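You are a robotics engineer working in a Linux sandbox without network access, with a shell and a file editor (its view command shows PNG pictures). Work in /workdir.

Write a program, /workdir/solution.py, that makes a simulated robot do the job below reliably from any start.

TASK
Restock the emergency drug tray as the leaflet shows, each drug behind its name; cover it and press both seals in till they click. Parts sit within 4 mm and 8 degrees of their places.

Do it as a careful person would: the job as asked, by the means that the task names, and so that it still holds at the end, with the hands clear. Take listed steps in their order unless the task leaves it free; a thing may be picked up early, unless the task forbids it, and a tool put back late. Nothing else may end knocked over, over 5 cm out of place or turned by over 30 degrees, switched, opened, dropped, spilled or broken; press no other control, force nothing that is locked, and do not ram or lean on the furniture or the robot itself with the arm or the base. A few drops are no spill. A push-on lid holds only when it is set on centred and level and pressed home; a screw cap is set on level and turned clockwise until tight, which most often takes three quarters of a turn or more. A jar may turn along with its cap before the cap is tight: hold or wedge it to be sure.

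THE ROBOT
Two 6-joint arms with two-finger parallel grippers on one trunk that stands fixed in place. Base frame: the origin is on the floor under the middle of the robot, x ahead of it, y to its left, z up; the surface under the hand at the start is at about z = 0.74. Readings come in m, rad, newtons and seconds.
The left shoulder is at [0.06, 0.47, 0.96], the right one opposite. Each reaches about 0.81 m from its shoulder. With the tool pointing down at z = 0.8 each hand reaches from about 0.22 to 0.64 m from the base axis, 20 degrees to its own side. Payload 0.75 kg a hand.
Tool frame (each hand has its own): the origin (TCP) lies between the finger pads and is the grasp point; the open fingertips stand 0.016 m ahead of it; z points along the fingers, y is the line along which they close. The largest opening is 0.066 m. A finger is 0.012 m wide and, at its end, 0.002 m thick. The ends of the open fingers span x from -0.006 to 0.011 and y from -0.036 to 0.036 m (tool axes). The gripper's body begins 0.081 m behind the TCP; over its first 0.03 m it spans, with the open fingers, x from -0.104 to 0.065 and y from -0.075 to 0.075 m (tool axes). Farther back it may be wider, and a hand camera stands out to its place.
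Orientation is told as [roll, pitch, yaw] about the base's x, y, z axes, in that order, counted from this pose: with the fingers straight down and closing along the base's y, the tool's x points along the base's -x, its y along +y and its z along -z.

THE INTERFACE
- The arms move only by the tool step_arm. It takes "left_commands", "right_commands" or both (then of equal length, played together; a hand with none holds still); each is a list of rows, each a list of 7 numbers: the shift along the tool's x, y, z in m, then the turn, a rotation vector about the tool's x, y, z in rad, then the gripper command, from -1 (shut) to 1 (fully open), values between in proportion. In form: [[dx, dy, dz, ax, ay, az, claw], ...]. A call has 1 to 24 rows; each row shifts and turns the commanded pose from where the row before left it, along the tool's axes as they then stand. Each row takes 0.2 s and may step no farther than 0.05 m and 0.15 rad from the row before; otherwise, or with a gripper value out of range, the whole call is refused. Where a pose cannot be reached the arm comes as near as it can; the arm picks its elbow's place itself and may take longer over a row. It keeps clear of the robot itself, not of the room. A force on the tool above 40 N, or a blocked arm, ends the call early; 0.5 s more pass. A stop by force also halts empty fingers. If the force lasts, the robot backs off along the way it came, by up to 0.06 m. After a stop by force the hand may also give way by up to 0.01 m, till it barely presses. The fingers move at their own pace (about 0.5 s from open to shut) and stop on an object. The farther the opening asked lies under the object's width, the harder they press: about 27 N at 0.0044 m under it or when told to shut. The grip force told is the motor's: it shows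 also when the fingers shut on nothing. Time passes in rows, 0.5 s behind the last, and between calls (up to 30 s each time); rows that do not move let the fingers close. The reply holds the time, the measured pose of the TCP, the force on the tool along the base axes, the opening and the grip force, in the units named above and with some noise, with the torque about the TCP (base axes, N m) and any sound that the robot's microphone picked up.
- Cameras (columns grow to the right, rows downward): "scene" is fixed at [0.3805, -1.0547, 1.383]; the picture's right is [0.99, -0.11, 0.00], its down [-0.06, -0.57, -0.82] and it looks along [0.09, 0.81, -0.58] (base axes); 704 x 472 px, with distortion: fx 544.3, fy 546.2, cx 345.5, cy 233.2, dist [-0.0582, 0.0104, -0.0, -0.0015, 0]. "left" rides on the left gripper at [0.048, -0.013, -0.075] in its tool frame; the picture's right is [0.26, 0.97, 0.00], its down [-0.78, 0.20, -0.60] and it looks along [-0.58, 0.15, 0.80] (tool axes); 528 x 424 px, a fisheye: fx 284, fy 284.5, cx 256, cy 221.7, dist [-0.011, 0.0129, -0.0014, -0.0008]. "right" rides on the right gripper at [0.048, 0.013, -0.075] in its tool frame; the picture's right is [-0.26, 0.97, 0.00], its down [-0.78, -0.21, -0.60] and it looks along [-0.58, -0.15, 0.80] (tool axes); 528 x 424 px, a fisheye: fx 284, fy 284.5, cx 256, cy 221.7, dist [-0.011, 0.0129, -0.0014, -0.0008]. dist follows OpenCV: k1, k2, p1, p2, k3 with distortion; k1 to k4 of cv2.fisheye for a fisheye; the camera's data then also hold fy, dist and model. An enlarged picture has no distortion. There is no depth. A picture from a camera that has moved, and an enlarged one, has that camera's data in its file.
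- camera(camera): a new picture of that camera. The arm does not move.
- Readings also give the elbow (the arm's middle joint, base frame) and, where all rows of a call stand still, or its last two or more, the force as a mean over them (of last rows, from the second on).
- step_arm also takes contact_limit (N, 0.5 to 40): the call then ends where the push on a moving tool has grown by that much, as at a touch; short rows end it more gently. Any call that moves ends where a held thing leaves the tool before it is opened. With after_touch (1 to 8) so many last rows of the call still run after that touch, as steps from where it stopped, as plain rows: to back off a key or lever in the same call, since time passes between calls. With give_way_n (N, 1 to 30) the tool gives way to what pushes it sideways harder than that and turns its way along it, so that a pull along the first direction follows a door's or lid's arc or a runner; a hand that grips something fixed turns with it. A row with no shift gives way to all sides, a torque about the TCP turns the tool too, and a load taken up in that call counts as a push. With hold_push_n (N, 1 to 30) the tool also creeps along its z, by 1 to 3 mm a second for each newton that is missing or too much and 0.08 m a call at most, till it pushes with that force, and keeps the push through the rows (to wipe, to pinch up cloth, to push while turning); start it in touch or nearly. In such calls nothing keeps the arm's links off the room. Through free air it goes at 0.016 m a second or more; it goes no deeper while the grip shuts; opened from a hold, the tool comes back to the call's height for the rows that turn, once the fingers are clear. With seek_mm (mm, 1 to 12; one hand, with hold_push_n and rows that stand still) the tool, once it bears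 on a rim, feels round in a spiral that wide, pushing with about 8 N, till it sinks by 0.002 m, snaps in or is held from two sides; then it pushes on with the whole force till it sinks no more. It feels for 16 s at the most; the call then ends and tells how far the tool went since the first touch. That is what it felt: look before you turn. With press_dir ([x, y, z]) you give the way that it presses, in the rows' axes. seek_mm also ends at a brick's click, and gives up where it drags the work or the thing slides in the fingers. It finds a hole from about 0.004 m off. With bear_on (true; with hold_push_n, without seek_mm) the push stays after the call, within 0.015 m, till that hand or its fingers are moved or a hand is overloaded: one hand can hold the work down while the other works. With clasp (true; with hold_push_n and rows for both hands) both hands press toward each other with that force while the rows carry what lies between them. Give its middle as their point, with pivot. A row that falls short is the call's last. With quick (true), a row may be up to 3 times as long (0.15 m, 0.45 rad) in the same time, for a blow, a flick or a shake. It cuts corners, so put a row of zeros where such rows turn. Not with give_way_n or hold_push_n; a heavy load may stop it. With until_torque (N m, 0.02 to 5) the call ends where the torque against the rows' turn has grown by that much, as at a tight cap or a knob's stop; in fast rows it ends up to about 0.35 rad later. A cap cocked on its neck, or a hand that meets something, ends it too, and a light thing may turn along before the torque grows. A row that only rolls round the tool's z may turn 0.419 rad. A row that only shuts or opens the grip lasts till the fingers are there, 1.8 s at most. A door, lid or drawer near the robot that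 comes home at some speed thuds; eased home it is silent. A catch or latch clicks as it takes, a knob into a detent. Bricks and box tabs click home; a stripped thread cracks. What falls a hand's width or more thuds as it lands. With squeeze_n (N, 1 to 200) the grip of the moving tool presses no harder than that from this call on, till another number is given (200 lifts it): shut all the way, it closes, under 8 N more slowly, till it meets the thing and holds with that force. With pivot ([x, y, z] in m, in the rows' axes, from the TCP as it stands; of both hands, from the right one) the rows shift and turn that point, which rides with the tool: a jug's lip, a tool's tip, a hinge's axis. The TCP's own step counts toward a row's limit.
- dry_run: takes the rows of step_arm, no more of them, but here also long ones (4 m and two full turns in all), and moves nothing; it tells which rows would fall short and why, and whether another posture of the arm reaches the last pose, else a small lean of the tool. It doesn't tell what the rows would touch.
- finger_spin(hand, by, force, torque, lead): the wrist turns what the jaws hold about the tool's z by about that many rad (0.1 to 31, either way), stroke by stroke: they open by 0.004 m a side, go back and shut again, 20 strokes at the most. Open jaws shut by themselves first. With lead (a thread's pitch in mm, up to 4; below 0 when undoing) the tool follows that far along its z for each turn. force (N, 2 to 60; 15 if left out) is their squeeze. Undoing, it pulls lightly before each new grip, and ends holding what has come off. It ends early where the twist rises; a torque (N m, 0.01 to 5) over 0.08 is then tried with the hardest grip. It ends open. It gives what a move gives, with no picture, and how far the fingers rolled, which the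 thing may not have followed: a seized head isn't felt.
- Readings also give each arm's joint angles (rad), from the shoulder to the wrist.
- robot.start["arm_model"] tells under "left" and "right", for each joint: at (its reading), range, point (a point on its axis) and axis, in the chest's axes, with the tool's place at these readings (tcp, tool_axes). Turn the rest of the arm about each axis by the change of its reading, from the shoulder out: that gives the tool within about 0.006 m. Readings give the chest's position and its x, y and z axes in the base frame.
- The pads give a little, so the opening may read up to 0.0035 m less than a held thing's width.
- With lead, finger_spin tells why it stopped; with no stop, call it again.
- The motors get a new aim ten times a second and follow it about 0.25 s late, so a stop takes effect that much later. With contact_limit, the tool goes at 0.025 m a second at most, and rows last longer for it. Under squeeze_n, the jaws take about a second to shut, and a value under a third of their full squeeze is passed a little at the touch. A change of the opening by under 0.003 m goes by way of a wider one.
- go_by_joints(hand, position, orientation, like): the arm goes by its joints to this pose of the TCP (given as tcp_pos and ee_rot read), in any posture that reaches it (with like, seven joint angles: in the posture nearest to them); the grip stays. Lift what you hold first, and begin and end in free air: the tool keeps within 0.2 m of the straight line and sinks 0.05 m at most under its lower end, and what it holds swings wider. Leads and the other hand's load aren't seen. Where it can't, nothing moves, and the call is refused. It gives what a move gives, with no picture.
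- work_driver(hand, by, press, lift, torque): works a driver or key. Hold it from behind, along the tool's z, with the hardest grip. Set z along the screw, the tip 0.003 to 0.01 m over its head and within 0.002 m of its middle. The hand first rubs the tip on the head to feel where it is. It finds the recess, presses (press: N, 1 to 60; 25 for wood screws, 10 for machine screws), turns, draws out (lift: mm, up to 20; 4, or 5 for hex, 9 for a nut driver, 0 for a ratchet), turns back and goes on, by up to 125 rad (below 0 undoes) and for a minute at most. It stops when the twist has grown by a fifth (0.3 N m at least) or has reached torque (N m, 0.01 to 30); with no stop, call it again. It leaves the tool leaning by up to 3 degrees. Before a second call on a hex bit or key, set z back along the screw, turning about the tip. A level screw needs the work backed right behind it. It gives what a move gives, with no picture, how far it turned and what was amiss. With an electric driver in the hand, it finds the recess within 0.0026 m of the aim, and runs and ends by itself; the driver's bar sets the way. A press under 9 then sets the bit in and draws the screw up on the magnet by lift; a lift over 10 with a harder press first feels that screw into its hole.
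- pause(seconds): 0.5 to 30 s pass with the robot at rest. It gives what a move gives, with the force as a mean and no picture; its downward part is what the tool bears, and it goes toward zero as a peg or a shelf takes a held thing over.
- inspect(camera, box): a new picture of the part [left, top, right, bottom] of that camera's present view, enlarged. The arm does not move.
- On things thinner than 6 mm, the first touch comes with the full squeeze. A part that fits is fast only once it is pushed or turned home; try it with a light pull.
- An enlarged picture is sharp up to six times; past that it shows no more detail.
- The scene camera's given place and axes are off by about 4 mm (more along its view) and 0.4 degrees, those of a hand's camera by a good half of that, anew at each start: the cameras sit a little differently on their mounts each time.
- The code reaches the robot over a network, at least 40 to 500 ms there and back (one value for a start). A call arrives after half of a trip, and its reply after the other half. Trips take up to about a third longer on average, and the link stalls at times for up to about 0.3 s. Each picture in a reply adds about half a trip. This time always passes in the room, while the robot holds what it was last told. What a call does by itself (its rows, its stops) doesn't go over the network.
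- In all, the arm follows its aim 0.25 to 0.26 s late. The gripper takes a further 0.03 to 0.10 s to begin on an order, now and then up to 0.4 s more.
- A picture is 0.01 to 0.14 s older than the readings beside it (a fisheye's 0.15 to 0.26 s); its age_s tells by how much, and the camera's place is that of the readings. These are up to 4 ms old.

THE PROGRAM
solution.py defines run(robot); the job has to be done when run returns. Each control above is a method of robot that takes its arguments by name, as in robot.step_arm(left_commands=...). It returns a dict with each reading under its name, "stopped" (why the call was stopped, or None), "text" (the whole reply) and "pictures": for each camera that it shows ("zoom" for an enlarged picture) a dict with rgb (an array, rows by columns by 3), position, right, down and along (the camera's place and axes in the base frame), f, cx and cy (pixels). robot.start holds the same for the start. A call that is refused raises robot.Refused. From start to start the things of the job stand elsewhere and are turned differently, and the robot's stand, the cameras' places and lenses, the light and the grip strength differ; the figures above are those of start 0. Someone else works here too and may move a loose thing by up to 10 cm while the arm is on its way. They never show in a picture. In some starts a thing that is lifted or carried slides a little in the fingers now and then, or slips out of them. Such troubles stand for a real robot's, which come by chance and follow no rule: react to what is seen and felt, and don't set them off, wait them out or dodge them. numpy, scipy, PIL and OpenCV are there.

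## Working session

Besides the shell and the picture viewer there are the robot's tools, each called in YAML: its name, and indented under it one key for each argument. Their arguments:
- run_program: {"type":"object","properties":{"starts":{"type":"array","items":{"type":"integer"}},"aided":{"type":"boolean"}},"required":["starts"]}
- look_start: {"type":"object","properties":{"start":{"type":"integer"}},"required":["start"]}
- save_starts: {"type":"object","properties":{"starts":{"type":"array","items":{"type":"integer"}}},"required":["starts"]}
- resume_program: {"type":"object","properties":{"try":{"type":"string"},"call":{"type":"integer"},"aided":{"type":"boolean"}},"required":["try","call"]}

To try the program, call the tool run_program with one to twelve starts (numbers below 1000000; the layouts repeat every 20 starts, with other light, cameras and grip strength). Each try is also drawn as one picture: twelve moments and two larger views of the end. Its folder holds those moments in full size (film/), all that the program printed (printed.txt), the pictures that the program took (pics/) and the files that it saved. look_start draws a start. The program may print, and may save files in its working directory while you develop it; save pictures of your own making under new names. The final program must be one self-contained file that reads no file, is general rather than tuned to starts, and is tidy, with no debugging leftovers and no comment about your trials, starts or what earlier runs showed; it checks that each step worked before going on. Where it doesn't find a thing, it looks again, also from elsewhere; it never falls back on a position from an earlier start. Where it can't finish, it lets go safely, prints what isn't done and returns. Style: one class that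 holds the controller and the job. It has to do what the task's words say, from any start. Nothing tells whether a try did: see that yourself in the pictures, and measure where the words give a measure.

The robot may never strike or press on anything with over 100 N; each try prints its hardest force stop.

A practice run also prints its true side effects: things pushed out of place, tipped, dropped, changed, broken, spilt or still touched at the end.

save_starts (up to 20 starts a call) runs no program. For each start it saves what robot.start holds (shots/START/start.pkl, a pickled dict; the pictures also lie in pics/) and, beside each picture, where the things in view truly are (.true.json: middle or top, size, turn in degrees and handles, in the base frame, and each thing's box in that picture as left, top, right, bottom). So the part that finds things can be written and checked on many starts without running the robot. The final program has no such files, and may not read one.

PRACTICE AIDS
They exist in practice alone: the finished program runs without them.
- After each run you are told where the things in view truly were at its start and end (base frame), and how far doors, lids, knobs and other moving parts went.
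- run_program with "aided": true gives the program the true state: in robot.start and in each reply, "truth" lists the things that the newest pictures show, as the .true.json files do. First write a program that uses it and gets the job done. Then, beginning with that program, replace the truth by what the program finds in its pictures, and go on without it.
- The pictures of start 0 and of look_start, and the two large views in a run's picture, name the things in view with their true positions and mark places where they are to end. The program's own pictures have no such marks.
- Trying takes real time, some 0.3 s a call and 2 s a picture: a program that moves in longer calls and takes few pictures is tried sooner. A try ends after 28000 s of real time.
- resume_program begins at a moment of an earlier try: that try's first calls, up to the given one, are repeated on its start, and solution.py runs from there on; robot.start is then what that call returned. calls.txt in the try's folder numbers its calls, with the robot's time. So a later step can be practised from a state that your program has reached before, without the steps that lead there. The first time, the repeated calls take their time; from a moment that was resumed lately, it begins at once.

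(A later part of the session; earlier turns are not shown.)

```bash
cd /workdir && ls && cmp solution.py w/final_032.py && echo same; wc -l src/*.py; cat final.sh mk.sh
```

```text
__pycache__
final.sh
mk.sh
pics
runs
shots
solution.py
src
start0
w
same
    8 src/00_head.py
  128 src/10_geom.py
  313 src/20_vision.py
  234 src/30_parts.py
 1003 src/40_ctl.py
    4 src/90_run.py
 1690 total
cat src/*.py > solution.py && python3 -m py_compile solution.py
cat src/[1-9]*.py w/dev.py w/${1:-exp}.py > solution.py && python3 -m py_compile solution.py
```

```bash
cd /workdir && cat src/40_ctl.py | head -520
```

```text
# ---------------------------------------------------------------- the robot and its job

CAMERA_AT = np.array([48, 0, -75]) * MM
# The gripper's housing, the wrist and the camera, and how near to the robot's base each may come when it is low.
BULGES = np.array([[-104, 0, -120], [0, 0, -200], [64, 0, -75]]) * MM
NEAREST = np.array([0.26, 0.26, 0.185])
OPEN = 66 * MM
REACH = 0.595
FARTHEST = 0.72
STIFFNESS = np.array([200, 200, 200, 25, 25, 25])
PARKED = dict(left=aimed(-0.5, 0.1, [0.30, 0.27, 1.02]), right=aimed(0.0, 0.1, [0.36, -0.50, 1.02]))
# How far a hand's model may be off: joint zeros, the arm's footing and the tool's seat.
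MODEL_SPREAD = np.r_[np.array([2, 1, 1, 6, 1.5, 6]) * DEG, [4 * MM] * 3, np.array([0.5, 0.7, 0.3]) * DEG,
                     [1 * MM] * 3, [0.3 * DEG] * 3]
WORK_MIDDLE = np.array([0.45, -0.15, 0.8])
LOOSELY = [50, 50, 50, 9, 9, 17]
# Where to aim beside a mouth, one try after the other: along the hand's heading and to its left.
OFFSETS = np.array([[-0.6, 0, 0], [-1.8, 0, 0], [0.4, -0.6, 0], [-0.7, 0.8, 0], [-1.2, -1, 0], [-3, 0, 0], [1.6, 0, 0]]) * MM
# Where to look for loose parts: hand, middle of the view, heading and tilt.
STATIONS = [("left", (0.39, 0.055), -0.8, 0.15), ("left", (0.53, 0.055), -0.5, 0.3), ("left", (0.36, -0.08), -1.1, 0.3),
            ("left", (0.42, 0.21), -0.3, 0.15), ("left", (0.60, 0.18), -0.6, 0.45), ("right", (0.52, -0.09), 0.8, 0.3),
            ("right", (0.36, -0.16), 0.6, 0.1), ("right", (0.48, -0.27), 0.1, 0.15), ("right", (0.36, -0.34), -0.2, 0.1),
            ("right", (0.62, -0.12), 0.5, 0.5), ("right", (0.40, 0.05), 1.0, 0.35), ("right", (0.52, -0.42), 0.0, 0.2)]


def raised(pose, height):
    return shift(z=height) @ pose


def is_near(pose, other, distance, angle):
    return (np.abs(untwist(inv(other) @ pose)) < np.repeat([distance, angle], 3)).all()


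def heading_of(tool):
    return np.arctan2(-tool[0, 1], tool[1, 1])


def meets_base(tool):
    x, _, z = carry(tool, BULGES).T
    return ((x < NEAREST) & (z < 0.87 + np.maximum(0, 0.16 - x))).any()


def slant_cost(tool):
    """The hand works best leaning a little."""
    return 1.5 * (np.pi - lean_of(tool) - 0.25) ** 2


def opening_for(width, skew):
    return min(width + (13 + 35 * abs(skew)) * MM, OPEN)


def around(middle, size):
    return np.asarray(middle) + size * np.array([[x, y, 0] for x in (-1, 0, 1) for y in (-1, 0, 1)])


class Restocker:
    def __init__(self, robot):
        self.robot = robot
        self.state = robot.start
        self.hands = {}
        for side in ("left", "right"):
            chain = make_chain(robot.start["arm_model"][side], np.array(robot.start["chest position"]))
            picture, read = robot.start["pictures"][side], self.read_pose(side)
            mount = inv(read) @ self.given_pose(picture)
            self.hands[side] = Record(
                side=side, chain=chain, angles=chain.at.copy(), command=read, opening=OPEN, parked=False,
                model=np.zeros(18), given_mount=mount, mount=mount, gain=white_balance(picture["rgb"]), lens=picture,
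                lag=np.array([[-4, -19, -7, -4, -6, -6], [4, 7, 9, 4, 3, 6]]) * MM, lead=np.zeros(6),
                load=None, hold=None, barred=[])
        self.left, self.right = self.hands["left"], self.hands["right"]
        self.tray = self.cover = None
        self.calibrated = self.filled = self.covered = self.clicked = False
        self.loose, self.stocked, self.pinned, self.sealed = [], {}, set(), set()
        self.relay, self.tries = None, Counter()
        self.ceiling = TABLE + 102 * MM
        self.take(robot.start)

    # ------------------------------------------------------------ readings and the hand's model

    def read_pose(self, side):
        turn = Rotation.from_euler("xyz", self.state[side + "_ee_rot"]).as_matrix()
        return frame(turn @ DOWNWARD, self.state[side + "_tcp_pos"])

    @staticmethod
    def given_pose(picture):
        axes = np.array([picture["right"], picture["down"], picture["along"]]).T
        return frame(Rotation.from_matrix(axes).as_matrix(), picture["position"])

    def take(self, reply):
        self.state = reply
        self.clicked |= any("heard" in row and ("snap" in row or "click" in row) for row in reply.get("text", "").splitlines())
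        for hand in self.hands.values():
            rough = np.array(reply[hand.side + "_joint angles"])[JOINTS]
            hand.angles = inverse(hand.chain, self.read_pose(hand.side), rough)[0]
        return reply

    def gap(self, hand):
        return self.state[hand.side + "_opening"]

    @staticmethod
    def footing(model):
        return frame(at=WORK_MIDDLE) @ twist(model[6:12]) @ frame(at=-WORK_MIDDLE)

    def tool(self, hand, angles=None, model=None):
        """Where the fingers truly are."""
        angles, model = hand.angles if angles is None else angles, hand.model if model is None else model
        return self.footing(model) @ forward(hand.chain, angles + model[:6]) @ twist(model[12:])

    @staticmethod
    def azimuth(hand, place):
        way = place - hand.chain.points[1]
        return np.arctan2(way[1], way[0])

    def angles_for(self, hand, goal):
        """The joint readings at which the fingers truly are at the goal."""
        model = hand.model
        wanted = inv(self.footing(model)) @ goal @ inv(twist(model[12:]))
        angles, miss = inverse(hand.chain, wanted, posture(hand.chain, wanted))
        if miss > 10 * MM:
            raise RuntimeError(f"the {hand.side} hand cannot reach {goal[:3, 3].round(2)}")
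        return angles - model[:6]

    # ------------------------------------------------------------ moving
    # Friction holds each joint short of its command. hand.lag tells by how much, when the joint turns
    # backward and forward, and every command leads its goal by that much.

    @staticmethod
    def still(hand, count=1):
        return [[0.0] * 6 + [float(np.clip(2 * hand.opening / OPEN - 1, -1, 1))]] * count

    def rows_to(self, hand, goal, stride=35 * MM):
        way = untwist(inv(hand.command) @ goal)
        count = int(max(1, np.ceil(np.linalg.norm(way[:3]) / stride), np.ceil(np.linalg.norm(way[3:]) / 0.13)))
        hand.command = goal
        return [[*(twist(way * k / count)[:3, :3].T @ way[:3] / count).tolist(), *(way[3:] / count).tolist(),
                 self.still(hand)[0][6]] for k in range(count)]

    def leads(self, hand, angles, sense):
        """The lead of each joint for its sense of turning; raising the arm takes more when it is stretched."""
        stretch = np.linalg.norm((carry(forward(hand.chain, angles), 0.6 * WRIST) - hand.chain.points[1])[:2])
        backward = hand.lag[0] * [1, (stretch / 0.49) ** 2, 1, 1, 1, 1]
        return np.where(sense > 0, hand.lag[1], np.where(sense < 0, backward, hand.lead))

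    def anchor(self, hand):
        hand.command = forward(hand.chain, hand.angles + hand.lead)

    def play(self, hand, rows):
        for begin in range(0, len(rows), 24):
            reply = self.take(self.robot.step_arm(**{hand.side + "_commands": rows[begin:begin + 24]}))
            if reply["stopped"]:
                hand.lead = hand.lag.mean(0)
            if reply["stopped"] or "out of reach" in reply["text"]:
                self.anchor(hand)
                break
        if hand.load and self.gap(hand) < 8 * MM:
            name, hand.load = hand.load.name, None
            raise RuntimeError(f"the {name} slipped out of the fingers")
        if reply["stopped"]:
            raise RuntimeError(f"the {hand.side} hand was stopped: {reply['stopped']}")
        return reply

    def go(self, hand, *goals, stride=35 * MM, wait=0, straight=False):
        """Go through the poses. To start straight, the joints first take up their new leads."""
        rows, angles, hand.parked = [], hand.angles, False
        for goal in goals:
            before, angles = angles, self.angles_for(hand, goal)
            turned = angles - before
            hand.lead = self.leads(hand, angles, np.sign(turned) * (np.abs(turned) > 0.002))
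            command = forward(hand.chain, angles + hand.lead)
            if straight or stride < 10 * MM:
                rows += self.rows_to(hand, forward(hand.chain, before + hand.lead))
            if abs(turned[5]) > 2:
                halfway = forward(hand.chain, before + turned / 2)[:3, :3]
                rows += self.rows_to(hand, frame(halfway, (hand.command[:3, 3] + command[:3, 3]) / 2), stride)
            rows += self.rows_to(hand, command, stride)
        self.play(hand, rows + self.still(hand, wait))
        for joint in np.flatnonzero(np.abs(turned) > 0.03):
            hand.lag[int(turned[joint] > 0), joint] += 0.2 * np.clip(angles[joint] - hand.angles[joint], -0.01, 0.01)

    def glide(self, hand, goal, stride=6 * MM):
        """Go on the same way, with the same lead."""
        command = forward(hand.chain, self.angles_for(hand, goal) + hand.lead)
        return self.play(hand, self.rows_to(hand, command, stride))

    def bear_down(self, hand, force):
        """Push straight down from where the fingers are."""
        torques = forward(hand.chain, hand.angles + hand.model[:6], True)[1][:3].T @ (-force * UP)
        command = forward(hand.chain, hand.angles + hand.lead + torques / STIFFNESS)
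        return self.play(hand, self.rows_to(hand, command, 10 * MM) + self.still(hand))

    def home_in(self, hand, goal, point, tolerance, tries):
        """Bring a point of the tool onto its place from above, with every joint ready to go on straight down.

        The same slow approach is repeated, each time corrected by a part of what the one before missed.
        """
        angles = self.angles_for(hand, goal)
        onward = self.angles_for(hand, raised(goal, -10 * MM)) - angles
        sense = np.where(onward > 0, 1, -1)
        run_up = sense * np.maximum(np.abs(onward), 0.012)
        hand.lead = self.leads(hand, angles, sense)
        slack = sense * np.clip(sense * (hand.lead - self.leads(hand, angles, -sense)), 0.006, 0.03)
        for attempt in range(tries):
            end = angles + hand.lead
            rows = self.rows_to(hand, forward(hand.chain, end - run_up - slack)) + self.still(hand)
            for share in (1, 2 / 3, 1 / 3, 0):
                rows += self.rows_to(hand, forward(hand.chain, end - share * run_up))
            self.play(hand, rows)
            miss = carry(goal, point) - carry(self.tool(hand), point)
            if attempt and np.linalg.norm(miss) > (14 * MM if attempt < tries - 1 else 7 * MM):
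                raise RuntimeError(f"something is in the {hand.side} hand's way")
            if not attempt:
                hand.lag[(sense > 0) * 1, range(6)] += 0.3 * np.clip(angles - hand.angles, -0.01, 0.01)
            if np.linalg.norm(miss * [1, 1, 0.3]) < tolerance * (1 + 0.15 * attempt) or attempt == tries - 1:
                return
            hand.lead = hand.lead + (0.5 if attempt else 0.8) * (angles - hand.angles)

    def can_reach(self, hand, goal):
        """Ask the robot whether the hand gets to the pose; one that it does not get to is barred from then on."""
        command = hand.command
        rows = self.rows_to(hand, forward(hand.chain, self.angles_for(hand, goal)))
        hand.command = command
        if "every row is in reach" in self.robot.dry_run(**{hand.side + "_commands": rows})["text"]:
            return True
        hand.barred.append(goal)
        return False

    def grip(self, hand, opening):
        hand.opening = opening
        self.play(hand, self.still(hand))

    def aloft(self, hand, tool):
        """The pose above this one, drawn in if out of reach, at which the fingers and their load clear everything."""
        lowest = carry(tool, GRIPPER_CORNERS)[:, 2].min()
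        if hand.load:
            lowest = min(lowest, carry(tool @ hand.hold, hand.load.foot * UP)[2] - hand.load.margin)
        above = raised(tool, max(0.0, self.ceiling - lowest))
        arm = carry(above, WRIST) - hand.chain.points[1]
        too_far = np.linalg.norm(arm[:2]) - np.sqrt(max(0.0, (REACH + 7 * MM) ** 2 - arm[2] ** 2))
        return frame(at=-max(0.0, too_far) * unit(arm * [1, 1, 0])) @ above

    def rise(self, hand, wait=0):
        tool = self.tool(hand)
        above = self.aloft(hand, tool)
        if above[2, 3] > tool[2, 3] + 5 * MM:
            self.go(hand, above, stride=20 * MM, wait=wait, straight=True)

    def travel(self, hand, goal):
        """Go to the pose by way of the free air above, and come to rest there."""
        other = self.left if hand is self.right else self.right
        self.park(other)
        self.rise(hand)
        goal = self.aloft(hand, goal)
        for attempt in range(4):
            if attempt > 1 or hand.angles[4] < 0 or abs(self.angles_for(hand, goal) - hand.angles)[3] > 2.6:
                self.swing(hand, goal)
            self.go(hand, goal, wait=2)
            if is_near(self.tool(hand), goal, 15 * MM, 0.05):
                return
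            self.anchor(hand)
        raise RuntimeError(f"the {hand.side} hand does not get to {goal[:3, 3].round(2)}")

    def swing(self, hand, goal):
        """Change the arm's posture by its joints, well above everything."""
        tool = self.tool(hand)
        self.go(hand, raised(tool, max(5 * MM, self.ceiling + 90 * MM - tool[2, 3])))
        angles = self.angles_for(hand, raised(goal, max(0.0, self.ceiling + 90 * MM - goal[2, 3])))
        pose = forward(hand.chain, angles)
        turn = Rotation.from_matrix(pose[:3, :3] @ DOWNWARD).as_euler("xyz")
        self.take(self.robot.go_by_joints(hand=hand.side, position=pose[:3, 3].tolist(), orientation=turn.tolist(),
                                          like=np.insert(angles, 2, 0).tolist()))
        hand.command = self.read_pose(hand.side)

    def park(self, hand):
        if not hand.parked:
            self.rise(hand)
            self.go(hand, PARKED[hand.side])
            hand.parked = True

    # ------------------------------------------------------------ looking

    def view_of(self, hand, picture):
        angles = inverse(hand.chain, self.given_pose(picture) @ inv(hand.given_mount), hand.angles)[0]
        view = make_view(picture, hand.gain, self.tool(hand, angles) @ hand.mount)
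        view.angles, view.hand, view.tool = angles, hand, self.tool(hand, angles)
        return view

    def look(self, hand, points=None):
        """A picture of the hand's camera, enlarged to the part that holds the points."""
        if points is None:
            return self.view_of(hand, self.robot.camera(camera=hand.side)["pictures"][hand.side])
        lens = make_view(hand.lens, 1, self.tool(hand) @ hand.mount)
        pixels = np.clip(project(lens, points), [70, 0], lens.size - [70, 60])
        low, high = pixels.min(0) - 12, pixels.max(0) + 12
        half = min(max(45, (high - low).max() / 2), lens.size.min() / 2)
        middle = np.clip((low + high) / 2, half, lens.size - half)
        box = [int(round(value)) for value in (*(middle - half), *(middle + half))]
        return self.view_of(hand, self.robot.inspect(camera=hand.side, box=box)["pictures"]["zoom"])

    def view_from(self, hand, target, heading, tilt, distance=0.26):
        """Move the camera to where it sees the target clear of the fingers."""
        self.rise(hand)
        hand.opening = hand.opening if hand.load else OPEN
        pose = aimed(heading, tilt)
        sight = CAMERA_AT + distance * np.array([-0.24, 0, 0.97])
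        self.travel(hand, frame(at=target - carry(pose, sight)) @ pose)

    # ------------------------------------------------------------ learning where the hands truly are

    def seat_camera(self, hand):
        """Find how the camera sits on the gripper, from the fingers that it sees."""
        picture, outline = hand.lens, finger_outline(self.gap(hand))
        for tilt in (0.4, -0.2, None):
            found = fit(make_view(picture, hand.gain, hand.given_mount), lambda eye: outline, np.eye(4),
                        [2.5] * 3 + [0.25] * 3, (25, 16, 10, 6, 4, 3), about=frame(at=CAMERA_AT))
            if found.share > 0.7 and found.strain < 4:
                hand.mount = inv(found.pose) @ hand.given_mount
                return
            if tilt is not None:
                self.go(hand, PARKED[hand.side] @ twist([0, 0, 0, 0, tilt, 0]), wait=2)
                picture = self.robot.camera(camera=hand.side)["pictures"][hand.side]

    def solve_models(self, sights):
        """Fit both hands' models, and the tray's place, to what the cameras saw of the tray."""
        hands = list(self.hands.values())
        noise = np.array([0.3 * MM] * 3 + [0.1 * DEG] * 3)

        def unpack(x):
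            models = {hand.side: x[18 * k:18 * k + 18] * MODEL_SPREAD for k, hand in enumerate(hands)}
            return models, yawed(x[38], [x[36], x[37], FOAM])

        def misses(x):
            models, tray = unpack(x)
            return [untwist(inv(self.tool(sight.hand, sight.angles, models[sight.hand.side]) @ sight.hand.mount)
                            @ tray @ inv(sight.tray)) / noise for sight in sights]

        start = np.r_[(*(hand.model / MODEL_SPREAD for hand in hands), self.tray[:2, 3], yaw_of(self.tray))]
        best = least_squares(lambda x: np.concatenate([*misses(x), x[:36]]), start, x_scale="jac", max_nfev=15).x
        models, self.tray = unpack(best)
        for hand in hands:
            hand.model = models[hand.side]
        return np.abs(misses(best)).max()

    def calibrate(self):
        """Look at the tray from several sides with each hand; its print serves as the gauge."""
        sights = []

        def add(view):
            tray = self.seek_tray(view)
            if tray is not None:
                sights.append(Record(hand=view.hand, angles=view.angles, tray=inv(view.pose) @ tray))
                return self.solve_models(sights)
            return 0.0

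        for hand in self.hands.values():
            self.seat_camera(hand)
        add(self.view_of(self.right, self.right.lens))
        if self.tray is None:
            self.find_tray()
        for _ in range(3):
            worst = 0.0
            for heading, tilt in ((-0.9, 0.05), (-0.4, 0.5), (0.3, 0.55), (0.8, 0.15)):
                middle = self.tray[:3, 3]
                self.view_from(self.right, middle, self.azimuth(self.right, middle) + heading, tilt, 0.25)
                worst = max(worst, add(self.look(self.right, around(middle, 0.13))))
            for place, heading, tilt in (([0.45, 0.0, 0.95], -1.6, 0.55), ([0.36, -0.02, 0.97], -1.1, 0.45),
                                         ([0.30, -0.08, 0.93], -0.6, 0.5), ([0.42, -0.08, 0.87], -1.2, 0.8)):
                self.travel(self.left, aimed(heading, tilt, place))
                worst = max(worst, add(self.look(self.left, around(self.tray[:3, 3], 0.14))))
            if worst < 8 and all(sum(sight.hand is hand for sight in sights) >= 3 for hand in self.hands.values()):
                self.calibrated = True
                return
            sights.clear()
        raise RuntimeError("the views of the tray do not agree")

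    # ------------------------------------------------------------ finding things

    def stocked_parts(self):
        return [Record(name=name, pose=self.tray @ pose) for (name, _, _), pose in self.stocked.items()]

    def part_solids_but(self, one):
        return [body for part in self.loose + self.stocked_parts() if part is not one for body in part_solids(part)]

    def load_solids(self, hand):
        if hand.load and hand.load.name in SHAPES:
            return part_solids(Record(name=hand.load.name, pose=self.tool(hand) @ hand.hold))
        if hand.load or self.covered:
            return cover_screens(self.tool(hand) @ hand.hold if hand.load else self.cover)
        return []

    def match_tray(self, view, start, spread, reaches):
        """The tray's pose as this picture shows it, or None."""
        outline = np.vstack([NAME_OUTLINE] + [pocket_outline(*pocket) for pocket in POCKETS if pocket not in self.stocked]
                            + [lug_outline(carry(inv(start), view.pose[:3, 3]), end) for end in {-1, 1} - self.pinned])
        screens = [body for part in self.stocked_parts() for body in part_solids(part)] + self.load_solids(view.hand)
        found = fit(view, lambda eye: outline, start, spread, reaches, screens=screens, about=frame(
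            start[:3, :3], carry(start, np.clip(carry(inv(start), view.tool[:3, 3]), [-0.13, -0.09, 0], [0.13, 0.09, 0]))))
        if found.count < 40 or found.share < 0.55 - 0.2 * ramp(found.count, 60, 120):
            return None
        self.tray = yawed(yaw_of(found.pose), [*found.pose[:2, 3], FOAM])
        if self.covered:
            self.cover = self.tray @ COVER_SEAT
        return found.pose

    def seek_tray(self, view):
        """Match the tray where it was last seen, or else anywhere in the picture."""
        def starts():
            if self.tray is not None:
                yield self.tray
            yield from find_pattern(view, NAME_PATCHES, FOAM, [0.48, -0.22], 0.34)

        for start in starts():
            rough = fit(view, lambda eye: NAME_OUTLINE, start, LOOSELY, (20, 14, 9, 6))
            pose = self.match_tray(view, rough.pose, LOOSELY, (6, 4, 3)) if rough.count > 60 else None
            if pose is not None:
                return pose
        return None

    def find_tray(self):
        for x, y, heading in ((0.47, -0.26, 0.1), (0.47, -0.14, 0.7), (0.47, -0.38, -0.3)):
            self.view_from(self.right, np.array([x, y, FOAM]), heading, 0.15, 0.30)
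            if self.seek_tray(self.look(self.right)) is not None:
                return
        raise RuntimeError("the tray is not to be seen")

    def over_tray(self, place):
        return gaps(np.r_[place[:2], TABLE + MM], tray_solids(self.tray)) < 0

    def standing_in(self, view, name, depth):
        """The parts of this name that the picture shows upright, outside the tray."""
        found = []
        for start in spot(view, name, standing_poses(name), outline_for(name)):
            match = fit(view, outline_for(name), start, [4, 4, depth, 0.3, 0.3, 0.01 if SHAPES[name].is_round else 10],
                        (9, 6, 4, 3))
            place = match.pose[:3, 3]
            if match.share > (0.7 if name == "seal" else 0.6) and match.count > 30 and place[0] < FARTHEST \
                    and not self.over_tray(place) and all(np.linalg.norm(place - part.pose[:3, 3]) > 15 * MM for part in found):
                found.append(Record(name=name, pose=yawed(yaw_of(match.pose), place), astray=False))
        return found

    def note(self, view, depth):
        """Enter the parts that the picture shows in the list of loose ones; gives their entries."""
        entries = []
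        for part in (part for name in dict.fromkeys(self.wanted()) for part in self.standing_in(view, name, depth)):
            known = [old for old in self.loose if np.linalg.norm((old.pose - part.pose)[:2, 3]) < 14 * MM]
            if not known:
                self.loose.append(part)
                entries.append(part)
            elif known[0].name == part.name and not known[0].astray:
                turn = yaw_of(known[0].pose if SHAPES[part.name].is_round else part.pose)
                known[0].pose = yawed(turn, part.pose[:3, 3])
                entries.append(known[0])
        return entries

    def wanted(self):
        return [pocket[0] for pocket in POCKETS if pocket not in self.stocked] + ["seal"] * (2 - len(self.pinned))

    def named(self, name):
        return [part for part in self.loose if part.name == name]

    def missing(self, name):
        return self.wanted().count(name) > len(self.named(name))

    def survey(self):
        """Look over the table until all the parts that are still wanted have been seen."""
        self.loose, self.relay, views = [], None, []
        for side, (x, y), heading, tilt in STATIONS:
            self.view_from(self.hands[side], np.array([x, y, BOARD + 40 * MM]), heading, tilt, 0.27)
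            views.append(self.look(self.hands[side], around([x, y, BOARD + 40 * MM], 0.1)))
            self.note(views[-1], 1)
            if not any(map(self.missing, SHAPES)):
                return
        for name in filter(self.missing, SHAPES):
            self.find_astray(views, name)
        for part in [part for part in self.loose if part.astray]:
            middle = middle_of(part)
            if self.cover is None and middle[1] < self.tray[1, 3] - 0.1:
                self.find_cover()
            far, hand = min(((np.linalg.norm((middle - hand.chain.points[1])[:2]), hand) for hand in self.hands.values()),
                            key=by_cost)
            self.view_from(hand, middle, self.azimuth(hand, middle), np.clip((far - 0.53) / 0.3, 0.1, 0.9), 0.21)
            self.succeeds(self.look_again, hand, part)

    def match_astray(self, view, part):
        """The part as the picture shows it near this pose, however it lies or leans; or None."""
        axis, eye = part.pose[:3, 2], view.pose[:3, 3]
        screens = self.part_solids_but(part)
        match = fit(view, outline_for(part.name, True, True), part.pose, [5, 5, 4, 6, 10, 10], (14, 9, 6, 4, 3),
                    about=yawed(np.arctan2(axis[1], axis[0]), middle_of(part)), screens=screens)
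        found = Record(name=part.name, pose=match.pose, astray=True, worth=match.count * match.share ** 3)
        middle = middle_of(found)
        sunk = max(0.0, TABLE + SHAPES[part.name].width / 2 - middle[2])
        found.pose = frame(at=(eye - middle) * sunk / (eye - middle)[2]) @ found.pose
        is_free = gaps(middle, screens + tray_solids(self.tray)) > 3 * MM and middle[0] < FARTHEST
        is_clear = match.count > 40 and match.share > 0.55 - 0.15 * ramp(match.count, 60, 100)
        return found if is_clear and match.strain < 4 and is_free else None

    def find_astray(self, views, name, guesses=()):
        """Search the pictures for parts of this name that have fallen over or onto the tray."""
        known, found = self.part_solids_but(None), [self.match_astray(view, guess) for view, guess in product(views, guesses)]
        for view, floor, stances in product(views, (BOARD, FOAM), (lying_poses(name), standing_poses(name))):
            def may_be(place):
                return (place[0] < FARTHEST and self.over_tray(place) == (floor == FOAM)
                        and not is_hidden(place, view.pose[:3, 3], known))

            on_floor = [raised(stance, floor - BOARD) for stance in stances]
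            starts = spot(view, name, on_floor, outline_for(name, True, True), may_be)
            found += [self.match_astray(view, Record(name=name, pose=start)) for start in starts]
        for part in sorted(filter(None, found), key=lambda part: -part.worth):
            if self.missing(name) and gaps(middle_of(part), self.part_solids_but(None)) > 3 * MM:
                self.loose.append(part)

    def look_again(self, hand, part):
        """Take a close look at a part; gives its corrected entry in the list of loose ones."""
        middle, count = middle_of(part), len(self.named(part.name))
        view = self.look(hand, around(middle if part.astray else carry(part.pose, SHAPES[part.name].height * UP), 55 * MM))
        if part.astray or not any(entry is part for entry in self.note(view, 2)):
            self.loose = [other for other in self.loose if other is not part]
            self.find_astray([view], part.name, [part])
```

```bash
cd /workdir && sed -n 520,1003p src/40_ctl.py; cat src/90_run.py
```

```text
            self.find_astray([view], part.name, [part])
        if len(self.named(part.name)) < count:
            raise RuntimeError(f"the {part.name} is no longer where it was")
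        return min(self.named(part.name), key=lambda other: np.linalg.norm(middle_of(other) - middle))

    def match_load(self, hand, view):
        """Find how the load now sits between the fingers."""
        outline_of, pad = hand.load.outline_of, view.tool @ frame(at=PAD)
        spread, best = [3, 0.5, 3, 0.6, 5, 0.6], None
        for x, z, pitch in [(0, 0, 0)] + [(x, z, pitch) for x in (0, -4, 4) for z in (0, 5, 10, 15) for pitch in (0, -12, 12)]:
            start = pad @ twist([x * MM, 0, z * MM, 0, pitch * DEG, 0]) @ inv(pad) @ view.tool @ hand.hold
            found = fit(view, outline_of, start, spread, (16, 10, 6, 4, 3), about=pad)
            if best is None or found.count > best.count:
                best = found
            if best.share > 0.7:
                break
        if best.share < 0.45:
            raise RuntimeError(f"the {hand.load.name} cannot be made out between the fingers")
        hand.hold = inv(view.tool) @ best.pose

    # ------------------------------------------------------------ choosing how to hold things

    def obstacles(self, near, without=None):
        parts = [part for part in self.loose + self.stocked_parts()
                 if part is not without and np.linalg.norm((part.pose - near)[:2, 3]) < 0.2]
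        solids = [body for part in parts for body in part_solids(part)] + [solid(np.eye(4), 9, 9, 0, TABLE - MM)]
        return solids + (cover_solids(self.cover) if self.cover is not None else [])

    def effort(self, hand, tool, points, solids):
        """How awkward a pose of the tool is; endless where it is out of reach or too near something."""
        arm = carry(tool, WRIST) - hand.chain.points[1]
        reach = max(np.linalg.norm(arm), np.linalg.norm(arm + (self.ceiling + 30 * MM - tool[2, 3]) * UP))
        is_barred = any(is_near(tool, barred, 40 * MM, 0.25) for barred in hand.barred)
        if not 0.22 < reach < REACH or tool[2, 2] > -0.35 or meets_base(tool) or is_barred:
            return np.inf
        shoulder, _, swivel, bend, roll = np.abs(posture(hand.chain, tool)[1:])
        if shoulder > 1.17 or swivel > 2 or not 0.22 < bend < 2.05 or roll > 2.8:
            return np.inf
        room = gaps(carry(tool, points), solids).min()
        strain = 0.1 * roll + 0.3 * ramp(reach, REACH - 0.02, REACH) + 0.3 * ramp(bend, 0.45, 0.22)
        return np.inf if room < 2 * MM else (4 * MM / room) ** 2 + strain

    def best_goal(self, hand, hold, width, goals, part=None):
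        """Of the poses at which a part may be left, the easiest with this hold, and its effort."""
        points, solids = gripper_points(width + 7 * MM), self.obstacles(goals[0][1], part)
        if not self.over_tray(goals[0][1][:3, 3]):
            solids += tray_solids(self.tray)
        return min(((extra + self.effort(hand, goal @ inv(hold), points, solids), goal) for extra, goal in goals),
                   key=by_cost)

    def grasps(self, hand, part, grip, skew):
        """For each tilt of the hand, the easiest grasp at this height of the part: its effort, and how the part sits
        between the fingers before and after they shut. They come askew by the given angle and turn the part."""
        shape, is_seal = SHAPES[part.name], part.name == "seal"
        solids, grasps = self.obstacles(part.pose, part) + tray_solids(self.tray), []
        points = {size: gripper_points(opening_for(size, skew)) for size in (shape.length, shape.width)}
        turns = np.arange(-180, 180, 10 if shape.is_round else 90) * DEG if shape.is_round or part.astray else [0.0]
        spins = [yawed(turn) for turn in turns]
        squared = part.pose @ pivoted(skew * part.pose[2, :3], grip * UP)
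        for tilt in np.arange(-2.45, 2.5, 0.1) if part.astray else np.arange(0.075, 0.95 if is_seal else 0.7, 0.075):
            leaning, options = aimed(np.pi / 2, tilt, grip * UP) @ frame(at=-PAD), []
            for turn, spin in zip(turns, spins):
                tool = squared @ spin @ leaning
                if tool[2, 2] < -0.55 and abs(tool[2, 1]) < 0.35:
                    hold = inv(tool) @ squared
                    cost = slant_cost(tool) + (4 * tool[2, 1] ** 2 if is_seal or part.astray else 0.1 * turn ** 2)
                    cost += self.effort(hand, tool, points[breadth(shape, hold)], solids)
                    options.append((cost, inv(tool) @ part.pose, hold))
            grasps += sorted(options, key=by_cost)[:1]
        return sorted(grasps, key=by_cost)

    def best_hold(self, hand, part, goals):
        """The easiest hold that takes the part from where it is to one of the goals, and its effort.

        A fallen part that cannot be grasped the usual way is grasped near its foot, and askew if need be.
        """
        shape, best = SHAPES[part.name], (np.inf, None)
        ways = [(0.0, shape.grip, 0.0)]
        if is_lying(part):
            ways += [(1 + 5 * abs(skew), shape.height - shape.grip, skew) for skew in (0, -0.2, 0.2, -0.4, 0.4)]
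        for extra, grip, skew in ways:
            for cost, first_hold, hold in self.grasps(hand, part, grip, skew) if extra < best[0] else ():
                if extra + cost < best[0]:
                    more, goal = self.best_goal(hand, hold, breadth(shape, hold), goals, part)
                    best = min(best, (extra + cost + more + slant_cost(goal @ inv(hold)), first_hold), key=by_cost)
        return best

    def best_pick(self, parts, goals):
        """The effort, hand and part with which one of the parts is best taken to one of the goals."""
        return min(((self.best_hold(hand, part, goals)[0], hand, part) for hand in self.hands.values() for part in parts),
                   key=by_cost)

    def lying_spots(self, part, goals):
        """Poses in which to lay a fallen part on bare table so that it can be taken on from there to one of the goals."""
        shape, axis, spots = SHAPES[part.name], part.pose[:3, 2], []
        level = twist([0, 0, 0, *(unit(np.cross(UP, axis)) * (np.pi / 2 - lean_of(part.pose)))]) @ frame(part.pose[:3, :3])
        place = self.free_spots()[0][1][:3, 3] + (shape.length if abs(level[2, 0]) > 0.7 else shape.width) / 2 * UP
        others, self.loose = self.loose, [other for other in self.loose if other is not part]
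        for turn in np.arange(0, 360, 30) * DEG:
            laid = Record(name=part.name, pose=yawed(turn, place) @ level @ shift(z=-shape.height / 2), astray=True)
            spots.append((self.best_pick([laid], goals)[0], laid.pose))
        self.loose = others
        return spots

    def on_tray(self, goals):
        return [(extra, self.tray @ goal) for extra, goal in goals]

    @staticmethod
    def spun(pose, cost_of_turn):
        return [(cost_of_turn * abs(turn), pose @ yawed(turn)) for turn in np.arange(-180, 180, 10) * DEG]

    # ------------------------------------------------------------ handling parts

    def fetch(self, name, goals):
        """Get a part into a hand that can leave it at one of the goals, by way of the table if need be."""
        for _ in range(10):
            parts = self.named(name)
            if not parts:
                raise RuntimeError(f"no {name} is to be seen")
            parts = ([part for part in parts if self.over_tray(middle_of(part))]
                     or [part for part in parts if not part.astray] or parts)
            cost, hand, part = self.best_pick(parts, goals)
            if np.isfinite(cost) if name == "seal" else cost < 1.8 and not is_lying(part):
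                if self.pick(hand, part, goals):
                    return hand
            elif not (self.move_on(parts, goals if name == "seal" else self.free_spots())
                      or any(self.move_on([other], self.free_spots()) for other in self.neighbours(parts[0]))):
                break
        raise RuntimeError(f"no hand can take the {name} to its place")

    def move_on(self, parts, spots):
        """Take one of the parts to one of the spots, or lay it so that this can be done next; tells if there was a way."""
        cost, hand, part = self.best_pick(parts, spots)
        if not np.isfinite(cost) and any(map(is_lying, parts)):
            part = next(filter(is_lying, parts))
            spots = self.lying_spots(part, spots)
            cost, hand, part = self.best_pick([part], spots)
        if np.isfinite(cost) and self.pick(hand, part, spots):
            self.set_down(hand, spots)
        return np.isfinite(cost)

    def neighbours(self, part):
        """The loose drugs that may be in the fingers' way to this part, the nearest first."""
        near = [(gaps(carry(part.pose, SHAPES[part.name].grip * UP), part_solids(other)), other)
                for other in self.loose if other is not part and other.name != "seal"]
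        return [other for gap, other in sorted(near, key=by_cost) if gap < 45 * MM]

    def pick(self, hand, part, goals):
        """Take the part up, unless it proves not to be as it was seen or not in reach; tells whether it is held."""
        shape, hold, before = SHAPES[part.name], self.best_hold(hand, part, goals)[1], part.pose
        hand.opening = opening_for(breadth(shape, hold), hold[1, 2])
        self.travel(hand, part.pose @ inv(hold))
        part, marks = self.look_again(hand, part), around(carry(inv(hold), PAD), 10 * MM)
        if np.abs(carry(part.pose, marks) - carry(before, marks))[:, :2].max() > 7 * MM:
            return False
        grasp, ends = part.pose @ inv(hold), carry(part.pose, np.outer([shape.foot, shape.height], UP))[:, 2]
        if part.astray and not self.can_reach(hand, grasp):
            return False
        bulge = shape.length / 2 * np.sin(lean_of(part.pose))
        self.reach_down(hand, grasp, ends.max() + bulge - carry(grasp, PAD)[2] + 8 * MM)
        load = Record(name=part.name, outline_of=outline_for(part.name, True, part.astray), foot=shape.foot,
                      margin=bulge + max(0.0, ends[0] - ends[1]), astray=part.astray)
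        self.seize(hand, load, part.pose, breadth(shape, hold))
        self.loose = [other for other in self.loose if other is not part]
        self.go(hand, raised(self.tool(hand), 12 * MM - shape.foot), stride=7 * MM)
        return True

    def reach_down(self, hand, grasp, clear):
        self.go(hand, self.aloft(hand, raised(grasp, clear + 8 * MM)), raised(grasp, clear + 8 * MM), stride=20 * MM)
        self.home_in(hand, raised(grasp, clear), PAD, 1.2 * MM, 4)
        self.glide(hand, grasp, 7 * MM)

    def seize(self, hand, load, pose, width):
        self.grip(hand, 0)
        if not -4 * MM < self.gap(hand) - width < 2 * MM:
            self.grip(hand, width + 10 * MM)
            raise RuntimeError(f"the fingers did not close on the {load.name}")
        load.held, load.origin = self.gap(hand), pose
        hand.load, hand.hold = load, inv(self.tool(hand)) @ pose
        if load.astray:
            hand.hold = pivoted(np.arcsin(hand.hold[1, 2]) * unit(np.cross([0, 1, 0], hand.hold[:3, 2])), PAD) @ hand.hold
        hand.hold[:3, 3] -= np.array([0, carry(hand.hold, carry(inv(hand.hold), PAD) * UP)[1], 0])

    def release(self, hand):
        """Each finger opens by half of the room beside it, so that it touches nothing on its way up."""
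        held, hand.load, tool = hand.load.held, None, self.tool(hand)
        solids = self.obstacles(tool) + ([] if self.over_tray(tool[:3, 3]) else tray_solids(self.tray))
        room = gaps(carry(tool, gripper_points(held)), solids).min()
        self.grip(hand, min(held + np.clip(room, 10 * MM, 45 * MM), OPEN))

    def look_at_load(self, hand, *points):
        pose = self.tool(hand) @ hand.hold
        size = 40 * MM if hand.load.name in SHAPES else 110 * MM
        return self.look(hand, np.vstack([around(carry(pose, hand.load.foot * UP), size),
                                          carry(self.tool(hand), [[0, 0, -30 * MM]]), *points]))

    def set_down(self, hand, goals):
        """Leave the load at one of the goals, outside the tray."""
        load, goal = hand.load, self.easiest(hand, goals)
        clear = 24 * MM if load.name == "seal" else 12 * MM
        self.travel(hand, goal @ inv(hand.hold))
        self.go(hand, raised(goal, clear) @ inv(hand.hold), stride=20 * MM, wait=2)
        self.succeeds(self.match_load, hand, self.look_at_load(hand))
        if load.name == "seal":
            self.home_in(hand, raised(goal, clear) @ inv(hand.hold), carry(hand.hold, load.foot * UP), 0.7 * MM, 5)
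            self.glide(hand, goal @ inv(hand.hold))
        else:
            self.go(hand, raised(goal, -2 * MM) @ inv(hand.hold), stride=5 * MM)
        pose = frame(goal[:3, :3], [*(self.tool(hand) @ hand.hold)[:2, 3], goal[2, 3]])
        self.release(hand)
        if load.name == "cover":
            self.cover = pose
        else:
            self.loose.append(Record(name=load.name, pose=pose, astray=lean_of(pose) > 0.05))
        self.rise(hand)

    def free_spots(self):
        """Poses on bare table that both hands reach."""
        middle = np.array([0.34, -0.11, TABLE])
        if self.relay is None:
            self.view_from(self.left, middle, -1.1, 0.45, 0.25)
            view = self.look(self.left, around(middle, 0.11))
            self.note(view, 1)
            colours, places = top_view(view, middle, TABLE, 0.12, 3 * MM)
            bare = cv2.medianBlur((likeness(to_hsv(colours), BOARD_BLUE) < 0.5).astype(np.uint8), 3)
            self.relay = places, cv2.distanceTransform(bare, cv2.DIST_L2, 3) * 3 * MM
        places, room = self.relay
        solids = tray_solids(self.tray) + [body for part in self.loose for body in part_solids(part)]
        room = np.minimum(np.minimum(room + 15 * MM, gaps(places + 5 * MM * UP, solids)), 50 * MM)
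        room = np.where(places[..., 0] > 0.303, room - 0.15 * np.linalg.norm(places - [0.3, -0.09, TABLE], axis=2), -1)
        return self.spun(yawed(-np.pi / 2, places.reshape(-1, 3)[room.argmax()]), 0.2)

    def insert(self, hand, goals, depth, entry, clear):
        """Lower the load into the tray until it is entry deep; gives the goal it goes to and the tool's pose there.

        The goals are poses in the tray's frame, and they lie depth below the mouth.
        """
        foot = hand.load.foot * UP
        for offset in OFFSETS:
            goal = inv(self.tray) @ self.easiest(hand, self.on_tray(goals))
            self.travel(hand, self.tray @ goal @ inv(hand.hold))
            view = self.look_at_load(hand, around((self.tray @ goal)[:3, 3], 70 * MM))
            self.match_load(hand, view)
            tray = self.match_tray(view, self.tray, [4, 4, 2, 0.5, 0.5, 1.5], (16, 10, 6, 4, 3))
            if tray is None:
                self.find_tray()
                continue
            goal = inv(self.tray) @ self.easiest(hand, self.on_tray(goals))
            self.go(hand, self.aloft(hand, tray @ goal @ inv(hand.hold)),
                    raised(tray @ goal, depth + clear + 5 * MM) @ inv(hand.hold), stride=15 * MM, wait=2)
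            view = self.look_at_load(hand)
            self.match_load(hand, view)
            closer = self.match_tray(view, tray, [1.5, 1.5, 1, 0.2, 0.2, 0.2], (10, 6, 4, 3))
            seat = (tray if closer is None else closer) @ goal @ inv(hand.hold)
            seat = frame(at=carry(yawed(heading_of(seat)), offset)) @ seat
            self.home_in(hand, raised(seat, depth + clear), carry(hand.hold, foot), 0.7 * MM, 5)
            self.glide(hand, raised(seat, depth - entry))
            if (self.tool(hand) - seat)[2, 3] < depth - entry + 3 * MM:
                return goal, seat
        raise RuntimeError(f"the {hand.load.name} does not go into its place")

    def easiest(self, hand, goals):
        cost, goal = self.best_goal(hand, hand.hold, hand.load.held, goals)
        if not np.isfinite(cost):
            raise RuntimeError(f"the {hand.load.name} cannot be put in its place as it is held")
        return goal

    def stock(self, pocket):
        name, x, y = pocket
        slot = shift(x * MM, y * MM, -POCKET_DEPTH)
        goals = self.spun(slot, 0.15) if SHAPES[name].is_round else [(0.0, slot)]
        hand = self.fetch(name, self.on_tray(goals))
        goal, seat = self.insert(hand, goals, POCKET_DEPTH, 7 * MM, 2.5 * MM)
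        self.glide(hand, raised(seat, -MM))
        self.release(hand)
        self.stocked[pocket] = goal
        self.rise(hand)

    # ------------------------------------------------------------ the cover

    def match_cover(self, view, starts, spread):
        for start in starts:
            found = fit(view, cover_outline, start, spread, (24, 16, 10, 6, 4, 3))
            if found.count > 60 and found.share > 0.55:
                return found.pose
        return None

    def find_cover(self):
        stations = [(0.44, -0.575, -0.2), (0.44, -0.48, 0.0), (0.42, -0.66, -0.5), (0.54, -0.57, 0.3)]
        stations.insert(4 if self.cover is None else 0, (*(self.tray if self.cover is None else self.cover)[:2, 3], 0.3))
        for x, y, heading in stations:
            self.view_from(self.right, np.array([x, y, BOARD + COVER_HEIGHT]), heading, 0.1, 0.27)
            view = self.look(self.right, around([x, y, BOARD + COVER_HEIGHT], 0.17))
            pose = self.match_cover(view, spot_cover(view, [x, y]), [15, 15, 15, 3, 3, 8])
            if pose is not None:
                self.cover = yawed(wrap(yaw_of(pose), np.pi), pose[:3, 3])
                return
        raise RuntimeError("the cover is not to be seen")

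    def pick_cover(self):
        hand, hold = self.right, inv(aimed(0, 0.1, 12 * MM * UP) @ frame(at=-PAD))
        hand.opening = 34 * MM
        self.travel(hand, raised(self.cover, 50 * MM) @ inv(hold))
        view = self.look(hand, around(self.cover[:3, 3], 75 * MM))
        pose = self.match_cover(view, [self.cover], [4, 4, 2, 3, 3, 2])
        if pose is None:
            raise RuntimeError("the cover is no longer where it was")
        self.cover = yawed(yaw_of(pose), pose[:3, 3])
        self.reach_down(hand, self.cover @ inv(hold), 20 * MM)
        load = Record(name="cover", outline_of=cover_outline, foot=-COVER_HEIGHT, margin=25 * MM, astray=False)
        self.seize(hand, load, self.cover, 16 * MM)
        self.cover = None
        self.go(hand, raised(self.tool(hand), 25 * MM), stride=7 * MM)

    def put_cover(self):
        hand, skirt = self.right, COVER_HEIGHT - COVER_SEAT[2, 3]
        self.find_cover()
        self.pick_cover()
        _, seat = self.insert(hand, [(0.0, COVER_SEAT), (0.0, COVER_SEAT @ yawed(np.pi))], skirt, 10 * MM, 4 * MM)
        self.glide(hand, raised(seat, -3 * MM))
        self.release(hand)
        self.cover, self.ceiling = self.tray @ COVER_SEAT, FOAM + 105 * MM
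        self.go(hand, raised(seat, 60 * MM), stride=20 * MM, straight=True)
        if not self.cover_sits():
            raise RuntimeError("the cover does not sit on the tray")

    def cover_sits(self):
        self.covered = True
        self.view_from(self.right, carry(self.tray, COVER_SEAT[:3, 3]), self.azimuth(self.right, self.tray[:3, 3]), 0.1, 0.24)
        view = self.look(self.right, around(carry(self.tray, COVER_SEAT[:3, 3]), 0.16))
        tray = self.seek_tray(view)
        cover = None if tray is None else self.match_cover(view, [tray @ COVER_SEAT], [6, 6, 10, 3, 3, 3])
        self.covered = cover is not None and np.abs(
            carry(inv(tray @ COVER_SEAT) @ cover, around([0, 0, 0], 0.1)) - around([0, 0, 0], 0.1)).max() < 4.5 * MM
        return self.covered

    # ------------------------------------------------------------ the seals

    def put_seal(self, end):
        goals = self.spun(shift(end * LUG, 0, SEAL_SEAT + 8 * MM), 0)
        hand = self.fetch("seal", self.on_tray(goals))
        goal, seat = self.insert(hand, goals, 12 * MM, 10 * MM, 2.5 * MM)
        self.glide(hand, raised(seat, -2 * MM))
        self.release(hand)
        self.pinned.add(end)
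        self.rise(hand)

    def press_seal(self, end):
        """Press until the click is heard. A seal that was pressed before may be home already and stay silent."""
        top = SEAL_SEAT + SHAPES["seal"].height
        points, solids = gripper_points(0), cover_solids(self.cover)

        def pressing(place, heading, tilt):
            return aimed(heading, tilt, place) @ shift(-(4 + 4 * ramp(tilt, 0, 0.05)) * MM, 0, -TIP)

        place = carry(self.tray, [end * (LUG + MM), 0, top])
        cost, hand, tool = min(((self.effort(hand, tool, points, solids) + 8 * tilt, hand, tool)
                                for hand in self.hands.values() for tilt in np.arange(0, 0.9, 0.05)
                                for tool in (pressing(place, heading, tilt) for heading in np.arange(-180, 180, 10) * DEG)),
                               key=by_cost)
        hand.opening = 0
        self.travel(hand, tool)
        before = self.tray
        self.check_seal(hand, end)
        if np.linalg.norm((self.tray - before)[:2, 3]) > 10 * MM:
            raise RuntimeError("the tray is no longer where it was")
        tool = self.tray @ inv(before) @ tool
        self.clicked = False
        self.reach_down(hand, raised(tool, 5 * MM), 15 * MM)
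        for force in (12, 16, 20):
            if not self.clicked:
                self.bear_down(hand, force)
        miss = (self.tool(hand) - tool)[:3, 3]
        self.tries[end] += 1
        self.go(hand, raised(tool, 20 * MM), stride=12 * MM, straight=True)
        self.rise(hand, 2)
        self.check_seal(hand, end)
        was_home = self.tries[end] > 1 and abs(miss[2]) < 1.5 * MM and np.linalg.norm(miss) < 6 * MM
        if not (self.clicked or was_home):
            raise RuntimeError("a seal did not click home")
        self.sealed.add(end)

    def check_seal(self, hand, end):
        """See that the seal stands in its lug."""
        view = self.look(hand, around(carry(self.tray, [end * 125 * MM, 0, 10 * MM]), 70 * MM))
        tray = self.match_tray(view, self.tray, [4, 4, 2, 0.5, 0.5, 1.5], (16, 10, 6, 4, 3))
        if tray is None:
            self.find_tray()
            raise RuntimeError("the tray is no longer where it was")
        seat = tray @ shift(end * LUG, 0, SEAL_SEAT + 2 * MM)
        if fit(view, outline_for("seal"), seat, [0.5, 0.5, 5, 1, 1, 0.01], (16, 10, 6, 4, 3)).share < 0.5:
            self.pinned.discard(end)
            raise RuntimeError("a seal is not in its lug")

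    # ------------------------------------------------------------ the job

    def check_tray(self):
        """See which pockets hold their drug, seated; those that should but do not seem to get further looks."""
        slots = {pocket: shift(pocket[1] * MM, pocket[2] * MM, -POCKET_DEPTH) for pocket in POCKETS}
        seated = set()
        for x, y, distance in ((-55, 10, 0.27), (45, 0, 0.27), (-10, 20, 0.31)):
            target = carry(self.tray, np.array([x, y, 32]) * MM)
            self.view_from(self.right, target, yaw_of(self.tray) + np.pi / 2, 0.4, distance)
            view = self.look(self.right, around(raised(self.tray, 30 * MM)[:3, 3], 0.13))
            tray = self.seek_tray(view)
            if tray is None:
                self.find_tray()
                continue
            solids = {pocket: part_solids(Record(name=pocket[0], pose=tray @ slots[pocket])) for pocket in self.stocked}
            seated |= {pocket for pocket in POCKETS if self.sits(
                view, pocket[0], tray @ slots[pocket], [solids[other][0] for other in solids if other != pocket])}
            if seated >= set(self.stocked):
                break
        self.stocked = {pocket: slots[pocket] for pocket in seated}

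    @staticmethod
    def sits(view, name, pose, screens):
        found = fit(view, outline_for(name), pose, [1.5, 1.5, 1, 1, 1, 0.01 if SHAPES[name].is_round else 2], (8, 5, 3),
                    screens=screens)
        top = SHAPES[name].height * UP
        return found.count > 24 and found.share > 0.45 and np.linalg.norm(carry(found.pose, top) - carry(pose, top)) < 5 * MM

    def free_hands(self):
        """Stand drugs on the table; put a fallen one, a seal or the cover back where it was taken from."""
        for hand in self.hands.values():
            if hand.load:
                self.rise(hand)
                goes_back = hand.load.astray or hand.load.name in ("seal", "cover")
                self.set_down(hand, [(0.0, hand.load.origin)] if goes_back else self.free_spots())

    def fill_tray(self):
        """Stock the pockets in the leaflet's order; one that has failed three times waits for the others."""
        for pocket in sorted(POCKETS, key=lambda pocket: self.tries[pocket] // 3):
            if pocket not in self.stocked:
                self.tries[pocket] += 1
                self.stock(pocket)
        self.check_tray()
        if len(self.stocked) < len(POCKETS):
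            raise RuntimeError("not every drug sits in its pocket")
        self.filled = True

    def work(self):
        """Take the job on from wherever it stands."""
        self.free_hands()
        if not self.calibrated:
            self.calibrate()
        elif not self.filled:
            self.check_tray()
        if not self.filled:
            self.survey()
            self.fill_tray()
        if not self.covered:
            self.put_cover()
        if len(self.pinned) < 2:
            self.survey()
        for end in (-1, 1):
            if end not in self.pinned:
                self.put_seal(end)
            if end not in self.sealed:
                self.press_seal(end)

    def undone(self):
        return ([f"stock {pocket[0]}" for pocket in POCKETS if pocket not in self.stocked]
                + ["cover the tray"] * (not self.covered) + ["press in a seal"] * (2 - len(self.sealed)))

    def succeeds(self, step, *arguments):
        try:
            step(*arguments)
            return True
        except (RuntimeError, ValueError, self.robot.Refused) as trouble:
            print("Trouble:", trouble)
            return False

    def run(self):
        """Work on after a trouble for as long as the job still gets further; then clear the hands."""
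        fewest, failures = len(self.undone()), 0
        while failures < 4 and not self.succeeds(self.work):
            failures = 1 if len(self.undone()) < fewest else failures + 1
            fewest = min(fewest, len(self.undone()))
        self.succeeds(self.free_hands)
        for hand in self.hands.values():
            self.succeeds(self.park, hand)
        steps = ", ".join(f"{count} x {step}" for step, count in Counter(self.undone()).items())
        print(f"Not done: {steps}." if steps else "The tray is stocked, covered and sealed.")


def run(robot):
    Restocker(robot).run()
```

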